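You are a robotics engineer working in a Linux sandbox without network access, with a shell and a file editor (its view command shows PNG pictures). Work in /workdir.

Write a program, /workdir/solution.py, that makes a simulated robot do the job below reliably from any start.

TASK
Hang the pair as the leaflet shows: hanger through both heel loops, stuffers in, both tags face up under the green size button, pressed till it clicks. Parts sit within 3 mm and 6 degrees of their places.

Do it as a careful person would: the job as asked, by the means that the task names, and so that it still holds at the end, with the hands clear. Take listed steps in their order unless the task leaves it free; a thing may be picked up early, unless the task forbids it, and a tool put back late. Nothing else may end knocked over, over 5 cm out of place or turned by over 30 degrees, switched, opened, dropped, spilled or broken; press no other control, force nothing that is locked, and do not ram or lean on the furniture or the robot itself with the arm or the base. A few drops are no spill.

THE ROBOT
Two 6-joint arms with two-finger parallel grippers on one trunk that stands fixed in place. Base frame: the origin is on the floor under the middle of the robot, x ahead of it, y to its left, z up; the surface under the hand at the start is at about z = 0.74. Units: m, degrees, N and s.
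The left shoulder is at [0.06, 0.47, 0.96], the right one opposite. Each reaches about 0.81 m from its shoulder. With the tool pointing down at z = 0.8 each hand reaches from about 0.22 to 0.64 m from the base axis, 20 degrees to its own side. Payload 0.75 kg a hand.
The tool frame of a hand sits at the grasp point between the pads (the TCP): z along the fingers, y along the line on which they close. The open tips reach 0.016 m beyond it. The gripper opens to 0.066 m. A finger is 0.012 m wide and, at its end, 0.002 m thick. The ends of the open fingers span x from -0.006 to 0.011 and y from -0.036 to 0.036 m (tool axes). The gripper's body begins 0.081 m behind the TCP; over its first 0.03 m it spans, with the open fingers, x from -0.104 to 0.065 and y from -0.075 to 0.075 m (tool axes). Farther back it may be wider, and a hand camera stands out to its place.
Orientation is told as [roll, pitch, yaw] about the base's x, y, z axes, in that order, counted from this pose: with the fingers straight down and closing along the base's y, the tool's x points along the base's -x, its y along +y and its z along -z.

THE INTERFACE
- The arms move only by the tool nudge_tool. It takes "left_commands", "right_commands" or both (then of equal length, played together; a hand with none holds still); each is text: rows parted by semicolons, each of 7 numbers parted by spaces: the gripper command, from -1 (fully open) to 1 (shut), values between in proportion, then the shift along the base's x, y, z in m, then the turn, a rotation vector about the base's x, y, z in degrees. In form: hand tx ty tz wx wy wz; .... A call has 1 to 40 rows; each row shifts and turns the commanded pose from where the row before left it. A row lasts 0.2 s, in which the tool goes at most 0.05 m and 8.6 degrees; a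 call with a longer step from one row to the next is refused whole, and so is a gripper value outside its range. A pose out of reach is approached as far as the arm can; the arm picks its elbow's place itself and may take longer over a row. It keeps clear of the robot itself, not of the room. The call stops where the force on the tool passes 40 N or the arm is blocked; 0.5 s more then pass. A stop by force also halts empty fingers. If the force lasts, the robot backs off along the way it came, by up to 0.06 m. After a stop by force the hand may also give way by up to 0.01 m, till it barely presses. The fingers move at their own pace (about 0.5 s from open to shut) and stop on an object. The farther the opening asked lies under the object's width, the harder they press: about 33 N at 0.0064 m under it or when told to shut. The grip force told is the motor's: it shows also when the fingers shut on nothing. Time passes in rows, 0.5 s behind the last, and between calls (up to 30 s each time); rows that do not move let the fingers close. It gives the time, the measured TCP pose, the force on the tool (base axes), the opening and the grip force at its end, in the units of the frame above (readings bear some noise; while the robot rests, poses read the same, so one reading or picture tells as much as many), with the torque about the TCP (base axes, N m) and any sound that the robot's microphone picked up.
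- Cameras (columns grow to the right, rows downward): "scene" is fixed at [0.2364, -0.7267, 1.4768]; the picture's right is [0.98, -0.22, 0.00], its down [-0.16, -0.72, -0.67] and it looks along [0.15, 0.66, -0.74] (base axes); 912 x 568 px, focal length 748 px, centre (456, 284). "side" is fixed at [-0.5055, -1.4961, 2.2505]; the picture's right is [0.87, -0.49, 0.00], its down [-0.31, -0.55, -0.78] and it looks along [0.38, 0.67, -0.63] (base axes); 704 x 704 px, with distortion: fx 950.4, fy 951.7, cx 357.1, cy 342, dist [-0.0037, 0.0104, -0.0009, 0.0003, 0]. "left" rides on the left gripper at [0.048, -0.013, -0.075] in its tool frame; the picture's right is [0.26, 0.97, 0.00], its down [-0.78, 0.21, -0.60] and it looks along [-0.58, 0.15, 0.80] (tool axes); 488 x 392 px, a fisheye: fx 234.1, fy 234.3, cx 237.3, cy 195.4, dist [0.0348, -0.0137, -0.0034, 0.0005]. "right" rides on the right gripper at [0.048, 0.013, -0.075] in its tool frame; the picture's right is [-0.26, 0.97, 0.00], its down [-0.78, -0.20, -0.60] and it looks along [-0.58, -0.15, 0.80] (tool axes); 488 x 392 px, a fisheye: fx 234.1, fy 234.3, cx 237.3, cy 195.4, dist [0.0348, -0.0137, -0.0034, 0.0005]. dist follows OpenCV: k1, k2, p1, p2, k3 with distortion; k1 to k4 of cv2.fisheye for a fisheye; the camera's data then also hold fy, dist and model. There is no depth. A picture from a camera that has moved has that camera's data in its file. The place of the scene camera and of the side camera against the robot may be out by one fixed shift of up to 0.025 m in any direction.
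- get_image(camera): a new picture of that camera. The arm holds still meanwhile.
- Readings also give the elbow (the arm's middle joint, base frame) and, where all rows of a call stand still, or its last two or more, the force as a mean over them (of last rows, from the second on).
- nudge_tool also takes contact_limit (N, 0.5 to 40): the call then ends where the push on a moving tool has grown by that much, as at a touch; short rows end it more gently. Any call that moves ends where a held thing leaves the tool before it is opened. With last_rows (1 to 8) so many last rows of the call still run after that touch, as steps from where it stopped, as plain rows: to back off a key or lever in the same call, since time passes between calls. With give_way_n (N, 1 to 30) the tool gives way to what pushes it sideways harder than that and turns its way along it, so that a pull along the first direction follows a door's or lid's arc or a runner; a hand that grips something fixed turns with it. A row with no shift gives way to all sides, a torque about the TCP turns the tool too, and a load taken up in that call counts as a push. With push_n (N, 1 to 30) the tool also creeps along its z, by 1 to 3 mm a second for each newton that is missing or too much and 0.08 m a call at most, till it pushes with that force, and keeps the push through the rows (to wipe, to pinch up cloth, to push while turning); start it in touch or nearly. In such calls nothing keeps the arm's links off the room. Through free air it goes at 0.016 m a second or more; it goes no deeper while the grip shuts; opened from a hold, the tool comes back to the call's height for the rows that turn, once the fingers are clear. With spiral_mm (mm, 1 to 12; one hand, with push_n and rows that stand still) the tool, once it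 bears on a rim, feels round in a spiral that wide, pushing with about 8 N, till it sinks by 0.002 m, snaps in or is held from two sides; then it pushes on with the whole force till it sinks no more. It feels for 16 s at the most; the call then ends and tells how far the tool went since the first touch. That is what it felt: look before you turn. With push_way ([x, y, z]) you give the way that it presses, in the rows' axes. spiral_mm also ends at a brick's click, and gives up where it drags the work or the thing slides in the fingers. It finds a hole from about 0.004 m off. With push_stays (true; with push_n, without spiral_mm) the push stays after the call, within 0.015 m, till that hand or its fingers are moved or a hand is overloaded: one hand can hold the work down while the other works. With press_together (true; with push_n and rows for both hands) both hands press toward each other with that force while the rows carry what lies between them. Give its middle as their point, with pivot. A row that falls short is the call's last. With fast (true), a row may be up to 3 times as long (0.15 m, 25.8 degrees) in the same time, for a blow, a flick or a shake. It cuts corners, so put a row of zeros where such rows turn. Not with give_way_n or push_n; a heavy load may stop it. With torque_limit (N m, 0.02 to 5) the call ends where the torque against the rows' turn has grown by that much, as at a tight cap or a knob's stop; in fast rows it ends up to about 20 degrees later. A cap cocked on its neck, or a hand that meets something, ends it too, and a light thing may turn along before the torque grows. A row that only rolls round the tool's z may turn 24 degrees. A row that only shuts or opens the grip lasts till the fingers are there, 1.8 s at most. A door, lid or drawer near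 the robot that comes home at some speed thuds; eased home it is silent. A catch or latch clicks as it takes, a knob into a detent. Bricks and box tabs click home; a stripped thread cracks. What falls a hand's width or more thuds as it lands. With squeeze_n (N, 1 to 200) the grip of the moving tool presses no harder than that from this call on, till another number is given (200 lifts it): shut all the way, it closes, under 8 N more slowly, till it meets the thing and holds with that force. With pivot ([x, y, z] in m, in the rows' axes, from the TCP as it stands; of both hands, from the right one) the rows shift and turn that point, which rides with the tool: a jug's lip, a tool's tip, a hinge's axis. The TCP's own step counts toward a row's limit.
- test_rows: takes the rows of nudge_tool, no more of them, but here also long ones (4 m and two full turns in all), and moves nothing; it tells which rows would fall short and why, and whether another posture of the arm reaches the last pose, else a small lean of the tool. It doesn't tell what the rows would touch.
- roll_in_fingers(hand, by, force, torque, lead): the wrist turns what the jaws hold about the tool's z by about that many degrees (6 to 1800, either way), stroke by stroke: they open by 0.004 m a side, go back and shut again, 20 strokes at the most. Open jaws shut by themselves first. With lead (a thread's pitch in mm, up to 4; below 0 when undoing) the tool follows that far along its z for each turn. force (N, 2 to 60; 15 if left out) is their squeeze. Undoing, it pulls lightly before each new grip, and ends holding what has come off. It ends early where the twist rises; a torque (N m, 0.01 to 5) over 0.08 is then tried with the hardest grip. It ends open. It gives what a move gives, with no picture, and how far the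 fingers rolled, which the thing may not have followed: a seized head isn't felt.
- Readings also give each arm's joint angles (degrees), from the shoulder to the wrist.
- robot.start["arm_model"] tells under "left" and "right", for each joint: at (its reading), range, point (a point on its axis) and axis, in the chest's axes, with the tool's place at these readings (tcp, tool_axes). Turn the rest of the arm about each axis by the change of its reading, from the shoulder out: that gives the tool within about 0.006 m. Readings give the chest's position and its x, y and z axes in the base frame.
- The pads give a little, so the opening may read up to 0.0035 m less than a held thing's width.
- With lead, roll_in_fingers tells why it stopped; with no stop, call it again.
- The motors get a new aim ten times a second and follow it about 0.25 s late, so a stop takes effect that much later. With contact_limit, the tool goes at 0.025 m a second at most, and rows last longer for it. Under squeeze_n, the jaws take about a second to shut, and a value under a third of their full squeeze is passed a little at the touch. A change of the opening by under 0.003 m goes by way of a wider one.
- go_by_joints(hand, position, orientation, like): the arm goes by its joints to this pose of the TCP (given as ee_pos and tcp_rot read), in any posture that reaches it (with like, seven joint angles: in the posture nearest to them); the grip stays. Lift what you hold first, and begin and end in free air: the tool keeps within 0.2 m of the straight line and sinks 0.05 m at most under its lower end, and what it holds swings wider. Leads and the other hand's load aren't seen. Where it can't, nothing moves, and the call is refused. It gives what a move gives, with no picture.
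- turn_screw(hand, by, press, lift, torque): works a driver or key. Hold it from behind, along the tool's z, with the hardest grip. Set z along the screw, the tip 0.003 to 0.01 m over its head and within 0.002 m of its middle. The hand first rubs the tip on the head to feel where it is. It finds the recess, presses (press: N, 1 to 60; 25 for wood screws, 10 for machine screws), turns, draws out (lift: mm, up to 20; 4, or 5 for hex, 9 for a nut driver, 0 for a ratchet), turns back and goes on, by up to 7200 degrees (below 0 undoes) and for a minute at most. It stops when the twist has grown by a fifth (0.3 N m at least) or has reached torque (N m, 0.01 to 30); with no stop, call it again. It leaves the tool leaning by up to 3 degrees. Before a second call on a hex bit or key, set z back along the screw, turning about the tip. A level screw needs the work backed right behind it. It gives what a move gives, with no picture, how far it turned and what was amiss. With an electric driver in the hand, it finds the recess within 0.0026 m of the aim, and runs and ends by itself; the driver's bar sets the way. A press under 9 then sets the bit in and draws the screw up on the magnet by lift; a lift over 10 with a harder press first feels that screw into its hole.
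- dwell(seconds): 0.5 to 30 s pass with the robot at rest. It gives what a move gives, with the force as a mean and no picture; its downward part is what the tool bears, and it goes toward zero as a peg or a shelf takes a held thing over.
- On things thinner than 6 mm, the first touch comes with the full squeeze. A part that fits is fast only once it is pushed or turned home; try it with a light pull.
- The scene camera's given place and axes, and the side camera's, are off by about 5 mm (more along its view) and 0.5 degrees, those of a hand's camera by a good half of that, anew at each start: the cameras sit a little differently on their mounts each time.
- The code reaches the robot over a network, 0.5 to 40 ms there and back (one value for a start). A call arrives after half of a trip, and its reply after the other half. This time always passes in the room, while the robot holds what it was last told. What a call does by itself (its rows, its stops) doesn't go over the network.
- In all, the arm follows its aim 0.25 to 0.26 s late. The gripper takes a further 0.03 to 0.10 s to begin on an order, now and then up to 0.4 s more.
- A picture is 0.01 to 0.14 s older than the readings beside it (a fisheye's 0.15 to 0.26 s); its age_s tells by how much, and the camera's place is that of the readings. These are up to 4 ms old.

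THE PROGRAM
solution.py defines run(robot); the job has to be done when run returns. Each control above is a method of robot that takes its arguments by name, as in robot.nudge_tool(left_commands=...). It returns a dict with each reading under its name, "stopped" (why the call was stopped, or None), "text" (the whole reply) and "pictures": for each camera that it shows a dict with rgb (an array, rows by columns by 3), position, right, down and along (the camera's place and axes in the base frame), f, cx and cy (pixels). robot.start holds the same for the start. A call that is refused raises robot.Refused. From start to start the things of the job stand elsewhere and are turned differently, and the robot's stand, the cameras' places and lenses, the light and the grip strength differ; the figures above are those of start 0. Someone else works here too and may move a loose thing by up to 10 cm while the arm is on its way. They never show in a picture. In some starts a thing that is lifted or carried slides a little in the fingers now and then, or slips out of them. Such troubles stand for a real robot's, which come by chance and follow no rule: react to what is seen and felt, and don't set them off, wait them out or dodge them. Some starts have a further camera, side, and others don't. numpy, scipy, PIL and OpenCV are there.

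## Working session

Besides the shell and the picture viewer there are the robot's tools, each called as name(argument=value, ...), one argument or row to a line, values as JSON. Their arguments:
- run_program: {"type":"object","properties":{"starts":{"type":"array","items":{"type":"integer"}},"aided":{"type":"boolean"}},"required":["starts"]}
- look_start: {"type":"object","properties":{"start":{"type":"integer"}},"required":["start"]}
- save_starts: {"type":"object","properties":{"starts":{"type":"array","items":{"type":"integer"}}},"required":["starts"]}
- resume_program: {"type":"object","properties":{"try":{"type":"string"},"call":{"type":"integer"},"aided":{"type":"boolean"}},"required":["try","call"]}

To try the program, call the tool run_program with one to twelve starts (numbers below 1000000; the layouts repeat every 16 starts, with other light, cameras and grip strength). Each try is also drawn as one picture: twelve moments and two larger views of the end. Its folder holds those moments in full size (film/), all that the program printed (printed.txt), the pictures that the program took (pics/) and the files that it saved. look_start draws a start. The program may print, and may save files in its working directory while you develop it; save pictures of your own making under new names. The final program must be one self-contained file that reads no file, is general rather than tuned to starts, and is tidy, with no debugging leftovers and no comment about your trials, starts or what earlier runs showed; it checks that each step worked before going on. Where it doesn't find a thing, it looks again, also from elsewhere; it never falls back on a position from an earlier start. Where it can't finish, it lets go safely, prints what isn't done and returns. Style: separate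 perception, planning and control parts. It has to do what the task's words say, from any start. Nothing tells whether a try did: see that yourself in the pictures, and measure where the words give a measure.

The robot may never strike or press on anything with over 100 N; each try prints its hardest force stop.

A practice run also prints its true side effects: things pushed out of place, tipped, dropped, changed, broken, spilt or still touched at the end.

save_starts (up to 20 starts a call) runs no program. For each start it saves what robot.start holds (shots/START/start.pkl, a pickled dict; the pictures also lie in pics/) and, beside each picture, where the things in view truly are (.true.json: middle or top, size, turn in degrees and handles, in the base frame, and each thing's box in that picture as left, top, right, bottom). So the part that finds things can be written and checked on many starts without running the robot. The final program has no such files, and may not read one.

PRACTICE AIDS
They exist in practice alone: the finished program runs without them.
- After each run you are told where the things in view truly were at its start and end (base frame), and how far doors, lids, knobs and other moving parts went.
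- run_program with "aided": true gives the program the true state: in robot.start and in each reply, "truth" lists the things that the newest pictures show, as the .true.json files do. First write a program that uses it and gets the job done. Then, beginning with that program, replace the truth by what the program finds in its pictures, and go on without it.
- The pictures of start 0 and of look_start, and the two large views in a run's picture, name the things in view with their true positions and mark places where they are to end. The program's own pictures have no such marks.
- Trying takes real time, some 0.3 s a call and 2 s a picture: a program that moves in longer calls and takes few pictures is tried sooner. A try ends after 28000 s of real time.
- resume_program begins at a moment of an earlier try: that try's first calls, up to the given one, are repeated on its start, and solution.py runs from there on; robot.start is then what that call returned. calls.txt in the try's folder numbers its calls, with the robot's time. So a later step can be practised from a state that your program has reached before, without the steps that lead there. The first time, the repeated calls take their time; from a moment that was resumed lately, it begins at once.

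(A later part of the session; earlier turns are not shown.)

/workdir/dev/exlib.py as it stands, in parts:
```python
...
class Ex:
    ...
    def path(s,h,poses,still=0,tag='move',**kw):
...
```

View /workdir/runs/045_start1085/film.png

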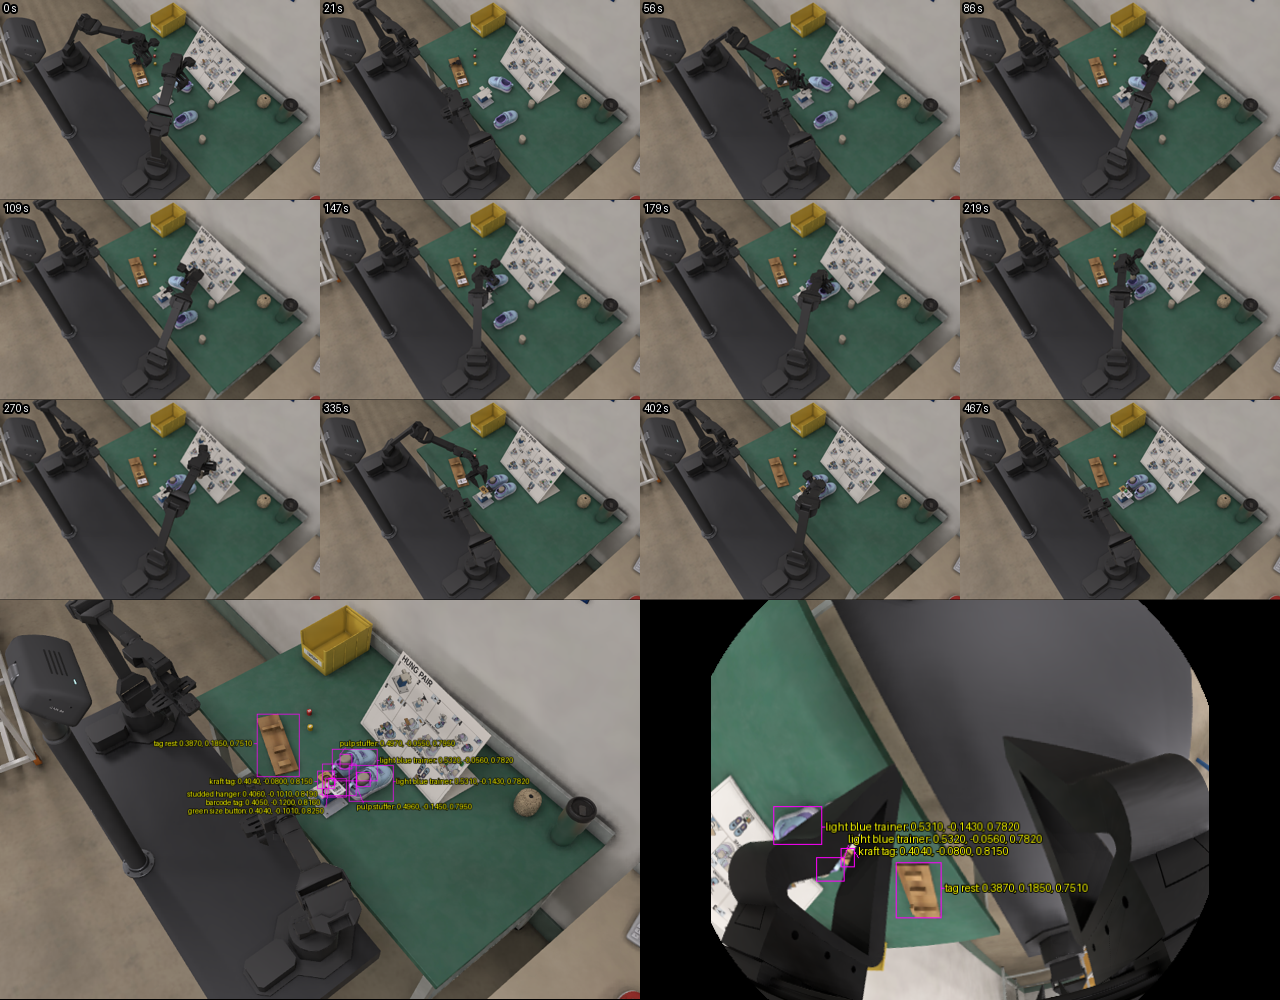

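```bash
cd /workdir; sed -n '/^class Goal/,/^class Carry/p' src/60_plan.py; for r in runs/03[6-9]_* runs/040_*; do echo $(basename $r) $(grep -E "(brought|PLACED) stuffer" $r/log.txt | sed 's/ *[0-9.]* *//; s/stuffer.*deg//; s/el.*//' | tail -6| tr '\n' ' '); done | cut -c1-200 | tail -40
```

```text
class Goal:
    """A part's place on a base (None for the room), and the shifts from it, in the base's axes,
    by way of which the part comes in."""
    base: Thing
    local: np.ndarray
    approach: np.ndarray = field(default_factory=lambda: np.array([(0, 0, 20), (0, 0, 4)]) * MM)

    @property
    def pose(self):
        return self.local if self.base is None else self.base.pose @ self.local

    def off(self, shift):
        """The pose moved by a shift in the base's axes."""
        return shifted(self.pose, shift if self.base is None else self.base.pose[:3, :3] @ shift)

    def track(self):
        """The poses that the part passes at its lowest."""
        entry = self.approach[0] * (1, 1, 0)
        return [self.off(share * entry) for share in ((1, 0.5, 0) if entry.any() else (0,))]

    def variants(self, kind):
        """The same place with the part turned in each way that makes no difference."""
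        count = min(24, round(2 * math.pi / kind.period))
        return [Goal(self.base, self.local @ flat(0, 0, 0, 2 * math.pi * k / count), self.approach)
                for k in range(count)]

    def fixed_to(self, base):
        """The same place, told on another base."""
        return replace(self, base=base, local=inverse(base.pose) @ self.pose)

    def shift_of(self, thing):
        """How far a thing, or a shoe's loop, is shifted from the place; in the base's axes."""
        spot = HEEL_LOOP * (thing.kind in SHOES)
        return self.local[:3, :3] @ (apply(inverse(self.pose) @ thing.pose, spot) - spot)

    def leg_of(self, thing):
        """The index of the last shift that a thing on its way in has passed, or the number of shifts
        if it is seated or has gone too far.  None if it is not on its way in."""
        shift, beyond = self.shift_of(thing), -0.6 * self.approach[0] * (1, 1, 0)
        corners = np.vstack([self.approach, np.zeros(3), beyond])
        starts, legs = corners[:-1], np.diff(corners, axis=0)
        shares = np.clip(np.sum((shift - starts) * legs, axis=1) / (np.sum(legs * legs, axis=1) + 1e-12), 0, 1)
        aside = np.linalg.norm(starts + shares[:, None] * legs - shift, axis=1)
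        if self.base is None or aside.min() > 9 * MM or max(self.miss(thing)[1:]) > 45 * DEG:
            return None
        if np.linalg.norm(shift) > 8 * MM:
            return max(1, np.argmin(aside))
        return len(self.approach) - (not shift[2] < 4 * MM < self.approach[-1, 2])

    def offset(self, thing):
        """Where a thing's middle is, from where it should be."""
        return thing.middle - apply(self.pose, thing.kind.mesh.centre)

    def miss(self, thing):
        """How far a thing is from the place: its middle's distance, its turn and its tilt."""
        error = inverse(self.pose) @ thing.pose
        return np.linalg.norm(self.offset(thing)), abs(wrap(yaw_of(error), thing.kind.period)), tilt_of(error)


@dataclass(eq=False)
class Step:
    """A step of the leaflet: a kind of part, its place on the jig, the step that it rests on, and the
    shifts in millimetres by way of which it comes in."""
    kind: Kind
    on_jig: np.ndarray
    base: "Step"
    approach: np.ndarray
    thing: Thing = None
    tries: int = 0
    corrections: int = 0

    def is_within(self, scene, millimetres):
        """Whether its part sits within that distance, and twice as many degrees, of its place, be that told
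        from a shoe or from the jig; the button must have clicked."""
        if self.thing is None or not self.thing.found:
            return False
        if self.kind is BUTTON:
            return scene.latched
        distance, turn, tilt = np.max([self.goal(scene, share).miss(self.thing) for share in (0, 1)], axis=0)
        return distance < millimetres * MM and max(turn, tilt) < 2 * millimetres * DEG

    def planned_goal(self, scene):
        return Goal(scene.one(JIG), self.on_jig, self.approach * MM)

    def goal(self, scene, share=0.5):
        """The place as it follows from where the base truly lies.  The tags keep square to the jig
        though the hanger has play on its pins; a stuffer makes up for a share of what its shoe is off."""
        planned = self.planned_goal(scene)
        if self.base is None:
            return planned
        base, local = self.base.thing, inverse(self.base.on_jig) @ self.on_jig
        shares = (0, 0, 0, 0, 0, 1) if base.kind is HANGER else (share, share, 0, 0, 0, 0)
        local = twisted(local, shares * twist_between(local, inverse(base.pose) @ planned.pose))
        return Goal(base, local, planned.approach)


def leaflet_steps():
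    def from_above(*heights):
        return np.outer(heights, UP)

    hanger = Step(HANGER, place(0, 0, 70), None, from_above(36, 14))
    threading = np.array([(2.3, 30, 82), (2.3, 30, 30), (2.3, 29, 1), (2.3, 14, 1), (2.1, 0, 1)])
    shoes = [Step(kind, place(18, 42.7 * side, 0), None, threading * (1, side, 1))
             for kind, side in zip(SHOES, (1, -1))]
    stuffing = np.array([(1, -1.5, 76), (1, -1.5, 56), (0.7, -0.2, 10)])
    stuffers = [Step(STUFFER, shoe.on_jig @ place(46.5, 0.5 * side, 23.3) @ frame((0, 0, 0), rot_y(1.6 * DEG)), shoe,
                     stuffing * (1, side, 1)) for shoe, side in zip(shoes, (1, -1))]
    return [hanger, *shoes, *stuffers,
            Step(KRAFT_TAG, place(-28.1, 0, 74, -90), hanger, from_above(38, 20)),
            Step(BARCODE_TAG, place(-28.1, 0, 75, 90), hanger, from_above(38, 19)),
            Step(BUTTON, place(-28.1, 0, 76), hanger, from_above(36, 17))]


@dataclass
class Carry:
036_start1036 brought [ 0.17 -0.76 4.65] PLACED [-0.68 -0.21 0.12] brought [-0.85 -0.27 3.38] PLACED [-0. -0.57 0.35] brought [ 0.44 -0.65 4.04] PLACED [ 0.33 -0.47 0.09]
036_start1037 PLACED [-0.01 0.26 0.28] brought [0.4 1.15 5.42] PLACED [ 1.02 -0.99 -0.08] brought [0.68 1.15 2.36] brought [-0.34 -0.03 3.76] PLACED [0.26 0.65 0.37]
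036_start1038 brought [0.97 0.08 5.85] brought [-0.29 0.16 4.31] PLACED [0.54 0.63 0.38] brought [0.75 0.8 4.64] brought [-0.48 0.34 2.51] PLACED [0.67 0.49 0.23]
036_start1039 brought [ 0.37 -0.46 3.74] PLACED [-3.79 1.59 -0.07] brought [ 0.88 -0.52 3.82] PLACED [ 0.36 -0.68 -0.14] brought [-0.3 0.55 3.49] PLACED [-1.06 0.96 0.14]
036_start1040 brought [0.97 1.56 3.49] brought [0.13 0.14 3.53] PLACED [0.33 0.72 0.08] brought [-1.46 0.43 4.49] brought [-0.23 0.49 3.08] PLACED [-1. 0.36 0.11]
036_start1041 brought [-0.27 -0.39 2.99] PLACED [-0.54 -0.62 0.08] brought [ 0.43 -0.04 3.91] PLACED [0.66 0.3 0.25]
036_start1042 PLACED [-0.51 -0.43 -0.16] brought [-0.57 -0.26 3.62] PLACED [-0.1 0.1 0.01] brought [0.89 0.19 3.32] brought [-0.26 0.47 3.41] PLACED [-1.51 1.3 -0.24]
036_start1043 brought [-0.44 0.1 3.29] PLACED [-0.92 -0.3 0.17] brought [0.14 0.43 4.49] PLACED [ 0.65 -0.95 0.53] brought [0.48 0.34 3.03] PLACED [-0.45 0.16 0.09]
036_start1044 brought [-0.62 0.28 3.7 ] PLACED [-1.08 0.48 0.09] brought [-1.17 -0.28 4.23] brought [-0.34 0.2 4.56] PLACED [-0.78 -0.22 0.25]
036_start1045
036_start1046 brought [-0.22 -0.11 3.99] PLACED [ 0.86 -0.01 0.17] brought [-0.12 -0.64 3.46] PLACED [-0.9 -1.88 0.1 ]
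036_start1047 brought [-0.1 -0.35 3.36] PLACED [ 0. -0.08 0.19] brought [-0.5 0.22 2.48] PLACED [-0.91 0.62 0.05]
037_start1045 brought [ 0.17 -0.34 4.77] PLACED [ 0.32 -0.24 0.1 ] brought [-0.36 0.21 2.89] PLACED [ 1.61 1.71 -0.32] brought [-43.35 -0.58 25.09] brought [-0.21 0.54 3.67]
037_start1048 PLACED [ 1.02 -0.83 -0.03] brought [0.02 0.15 2.67] PLACED [0.58 0.7 0.25] brought [-0.64 -0.95 4.61] brought [-0.36 -0.31 2.98] PLACED [-0.49 -0.08 0.16]
037_start1049 brought [0.25 0.32 3.56] PLACED [ 0.73 0.1 -0.24] brought [-0.37 -0.6 4.4 ] PLACED [-0.34 -0.15 0.21] brought [-0.42 -0.18 3.39] PLACED [-0.81 0.55 0.25]
037_start1050 PLACED [-0.79 0.27 0.05] brought [0.63 1.37 4.11] brought [0.18 1.45 3.05] PLACED [0.26 1.84 0.14] brought [ 0.43 -0.22 3.9 ] PLACED [-0.16 -0.31 0.3 ]
037_start1051 brought [-0.26 0.08 3.71] PLACED [-0.29 -0.22 -0.04] brought [ 0.11 -0.49 3.99] PLACED [-0.54 -0.31 0.25] brought [0.01 0.5 3.52] PLACED [0.06 0.72 0.24]
037_start1052 brought [ 0.6 -0.48 2.84] brought [-0.34 0.94 3.81] brought [-0.26 2.55 4.27] brought [0.48 1.19 3.92] brought [-0.45 0.45 4.66] PLACED [ 1.28 -0.63 0.07]
037_start1053 brought [ 0.84 -0.03 3.39] PLACED [0.63 0.37 0.03] brought [-1.29 0.27 4.94] PLACED [-0.3 1.26 0.93] brought [-0.27 0.16 4.48] PLACED [-1.01 0.77 0.13]
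037_start1054 PLACED [1.3 0.1 0.27] brought [-0.02 -0.51 2.83] PLACED [ 0.63 -0.19 0.35] brought [-0.27 -0.83 3.77] brought [-0.29 -0.07 4.12] PLACED [0.21 0.21 0.15]
037_start1055 brought [-0.18 0.3 4.2 ] PLACED [ 1.26 -1.14 0.01] brought [ 1.24 -1.51 4.89] brought [-0.08 -1.42 -1.13] brought [ 0.59 -0.58 3.22] PLACED [-0.23 -0.31 0.43]
037_start1056 PLACED [ 1.33 0.15 -0.08] brought [-0.57 0.82 5.02] brought [-0.44 -0.33 3.89] PLACED [-2.05 0.31 0.19] brought [ 0.29 -0.15 2.9 ] PLACED [-0.15 -0.3 0.14]
037_start1057 brought [-0.17 0.19 4.02] PLACED [ 0.09 -0.7 0.21] brought [-0.58 -0.28 2.89] PLACED [-0.54 -0.93 0.15] brought [-0.32 0.62 3.18] PLACED [-0.81 0.01 0.28]
037_start1058 PLACED [ 0.26 0.37 -0.16] brought [-0.09 1.05 4.16] PLACED [-0.8 1.75 0.04] brought [0.19 0.6 3.97] brought [-0.95 -0.57 3.28] PLACED [-0.23 -0.57 0.02]
038_start1045
039_start1045 brought [ 1.12 -2.89 7.13] brought [0.86 0.01 3.51] PLACED [ 0.63 1.02 -0.4 ] brought [0.28 1.17 6. ] brought [-0.02 0.87 3.48] PLACED [-0.99 0.27 -0.31]
040_start1059 brought [0.68 0.65 4.88] PLACED [ 0.19 -0.08 0.9 ] brought [-1.29 -0.88 4.36] brought [-1.27 -1.15 3.31] brought [0.39 0.07 3.6 ] PLACED [ 0.19 -0. 0.14]
040_start1060 brought [-0.28 -0.14 3.73] PLACED [0.97 0.66 0.01] brought [-0.8 -1.19 4.08] brought [-0.79 -0.38 4.34] PLACED [-1.11 -0.45 0.2 ]
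040_start1061 PLACED [-0.33 0.97 0.12] brought [ 0.2 -0.09 3.6 ] PLACED [-1.06 -0.46 -0.43] brought [0.8 0.5 3.92] brought [-0. -0.43 3.05] PLACED [-0.34 -0.19 -0.25]
040_start1062 brought [ 0.94 -0.02 4.43] brought [0.46 1.32 3.55] brought [0.02 0.95 3.49] PLACED [1.43 0.23 0.26] brought [ 0. -0.19 3.51] PLACED [ 0.09 -0.11 0.19]
040_start1063 brought [ 0.48 -0.59 4.82] PLACED [0.46 0.78 0.17] brought [-0.87 0.97 3.47] brought [0.39 0.55 3.65] PLACED [-0.22 0.33 0.3 ]
040_start1064 brought [0. 0.12 3.88] PLACED [-1.14 -0.66 0.18] brought [-0.08 -0.04 3.41] PLACED [-0.69 -0.32 0.13] brought [ 0.42 -0.26 3.49] PLACED [0.29 0.39 0.15]
040_start1065 brought [ 0.2 -0.59 4.14] brought [0.67 0.54 4.09] brought [0.38 0.51 2.86] PLACED [-0.76 0.87 0.15] brought [-0.41 -0.77 2.83] PLACED [-0.49 -0.51 -0.05]
040_start1066 brought [-0.09 0.89 4.14] PLACED [ 0.1 0.96 -0.08] brought [-0.25 -0.01 2.67] PLACED [ 0.8 -0.89 0.16]
040_start1067 brought [0.69 0.12 4.41] PLACED [ 0.58 0.09 -0.02] brought [0.25 0.31 4.06] PLACED [0.67 0.25 0.26] brought [0.35 0.26 3.46] PLACED [0.38 0.77 0.24]
040_start1068 brought [0.16 1.43 3.92] PLACED [0.23 1.71 0.19] brought [-0.28 -0.53 3.41] PLACED [ 0.71 -0.34 0.19] brought [-0.03 -0.53 4.16] PLACED [-0.1 -0.78 0.09]
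040_start1069 brought [-0.2 0.25 3.71] PLACED [-0.22 0.21 0.28] brought [0.37 0.14 2.82] PLACED [-0.62 0.67 0.18]
040_start1070 PLACED [0.08 0.09 0.03] brought [-0.13 1.62 4.69] brought [-1.03 -0.88 3.19] PLACED [ 0.72 -0.85 0.27] brought [-0.21 0.16 4.23] PLACED [0.17 0.16 0.14]
```

```bash
cd /workdir; head -c 900 runs/045_start1083/calls.txt; echo; grep -il "thud\|slip\|left the" runs/045_*/calls.txt runs/042_*/calls.txt; grep -h "TEXT" runs/03[6-9]_*/log.txt runs/040*/log.txt | sed 's/^ *[0-9.]* *//' | cut -c1-90 | sort | uniq -c | sort -rn | head
```

```text
1 8.3 s go_by_joints
2 9.0 s go_by_joints
3 13.2 s nudge_tool
4 13.9 s go_by_joints
5 18.1 s nudge_tool
6 18.8 s go_by_joints
7 18.8 s get_image
8 19.0 s get_image
9 19.6 s get_image
10 29.1 s nudge_tool
11 29.8 s go_by_joints
12 29.8 s get_image
13 32.1 s nudge_tool
14 33.4 s nudge_tool
15 33.4 s get_image
16 35.4 s nudge_tool
17 36.1 s go_by_joints
18 37.4 s nudge_tool
19 37.4 s get_image
20 38.9 s nudge_tool
21 38.9 s get_image
22 40.8 s nudge_tool
23 40.8 s get_image
24 46.5 s nudge_tool
25 47.2 s go_by_joints
26 47.2 s get_image
27 49.5 s nudge_tool
28 50.9 s nudge_tool
29 52.2 s nudge_tool
30 53.5 s nudge_tool
31 54.9 s nudge_tool
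32 56.5 s nudge_tool
33 56.5 s get_image
34 57.9 s nudge_tool
35 59.3 s nudge_tool
36 59.3 s get_image
37 61.1 s nudge_tool
38 62.5 s nudge_tool
39 62.5 s get_image
40 63.5 s nudge_tool
41 65.5 s nudge_tool
42 65.5 s get_image
43 65.6 s get_image
44 76.3 
     35 TEXT None ['heard: snap']
      1 TEXT stopped in row 4 (left hand): the force on the tool passed its limit at 40 N (the rea
      1 TEXT stopped in row 3 (right hand): the force on the tool passed its limit at 40 N (the re
      1 TEXT stopped in row 23 (left hand): the held thing left the tool; the commanded pose is no
      1 TEXT stopped in row 2 (left hand): the held thing left the tool; the commanded pose is now
      1 TEXT stopped in row 13 (right hand): the held thing left the tool; the commanded pose is n
      1 TEXT stopped in row 10 (right hand): the held thing left the tool; the commanded pose is n
```

```bash
cd /workdir; cat dev/sheet.py | head -20; cat > dev/evf.py <<'EOF'
import sys,glob,os,re
for r in sorted(glob.glob('/workdir/runs/%s_*'%sys.argv[1])):
    calls=[l.split() for l in open(r+'/calls.txt') if l.strip()]
    pics=sorted(f for f in os.listdir(r+'/pics') if f.endswith('.png'))
    byn={}
    for f in pics: byn.setdefault(int(f.split('_')[0]),[]).append(f.split('_')[1][:-4])
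    seq=[v[0] for k,v in sorted(byn.items()) if k>0 and len(v)==1]
    gi=[c for c in calls if c[3]=='get_image']
    if len(seq)!=len(gi): print(r,'mismatch',len(seq),len(gi)); continue
    groups=[];last=-5
    for c,cam in zip(gi,seq):
        if int(c[0])!=last+1: groups.append([c[1]])
        groups[-1].append(cam[:2]); last=int(c[0])
    carries=sum(g[-1]=='sc' for g in groups[:-1])
    print(os.path.basename(r),'scene looks',carries,[' '.join(g) for g in groups[1:-1] if len(g)>3])
EOF
python dev/evf.py 045; python dev/evf.py 042
```

```text
# sheet.py RUN t0 t1 [n] : the program's own pictures between two times
import sys,glob,cv2,numpy as np
run,t0,t1=sys.argv[1],float(sys.argv[2]),float(sys.argv[3]); n=int(sys.argv[4]) if len(sys.argv)>4 else 20
T=[float(l.split()[1]) for l in open(f'/workdir/runs/{run}/calls.txt') if 'get_image' in l]
F=sorted(f for f in glob.glob(f'/workdir/runs/{run}/pics/*.png')); F=F[len(F)-len(T):]
S=[(t,f) for t,f in zip(T,F) if t0<=t<=t1 and (len(sys.argv)<6 or any(c in f.split('/')[-1] for c in sys.argv[5].split(',')))]
S=[S[i] for i in np.unique(np.linspace(0,len(S)-1,min(n,len(S))).round().astype(int))]
ims=[]
for t,f in S:
    im=cv2.resize(cv2.imread(f),(366,270),interpolation=cv2.INTER_AREA); cv2.putText(im,'%.0f %s'%(t,f.split('/')[-1][:-4]),(4,16),0,.5,(0,255,255),1); ims.append(im)
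while len(ims)%5: ims.append(0*ims[0])
cv2.imwrite('/workdir/v/o.png',np.vstack([np.hstack(ims[k:k+5]) for k in range(0,len(ims),5)]))
045_start1083 scene looks 12 ['222.9 ri sc si']
045_start1084 scene looks 11 []
045_start1085 scene looks 9 []
045_start1086 scene looks 11 ['177.0 ri sc si']
045_start1087 scene looks 11 []
045_start1088 scene looks 10 []
045_start1089 scene looks 8 []
045_start1090 scene looks 10 ['95.8 ri sc si', '478.6 ri sc si', '481.1 ri sc si']
045_start1091 scene looks 10 []
045_start1092 scene looks 11 ['75.9 ri sc si', '131.2 ri sc si', '140.2 sc si sc si sc']
045_start1093 scene looks 12 []
045_start1094 scene looks 9 []
042_start1071 scene looks 14 ['180.7 ri sc si', '189.7 sc si sc si sc', '228.8 ri sc si', '239.2 sc si sc si sc', '258.5 ri sc si']
042_start1072 scene looks 10 []
042_start1073 scene looks 8 []
042_start1074 scene looks 17 ['399.8 le sc si', '408.3 sc si sc si sc', '516.0 le sc si', '524.2 sc si sc si sc', '666.8 ri sc si']
042_start1075 scene looks 11 []
042_start1076 scene looks 11 ['389.0 ri sc si']
042_start1077 scene looks 13 []
042_start1078 scene looks 9 ['84.0 ri sc si']
042_start1079 scene looks 8 ['109.1 ri sc si', '229.1 le sc si', '231.8 le sc si']
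042_start1080 scene looks 10 []
042_start1081 scene looks 10 []
042_start1082 scene looks 8 []
```

```bash
cd /workdir; python dev/sheet.py 045_start1092 70 160 15; cp v/o.png v/a.png; python dev/sheet.py 045_start1090 455 505 10; python -c "
import cv2,numpy as np
a,b=cv2.imread('/workdir/v/a.png'),cv2.imread('/workdir/v/o.png'); cv2.imwrite('/workdir/v/o.png',np.vstack([a,b]))"
```

```text
(no output)
```

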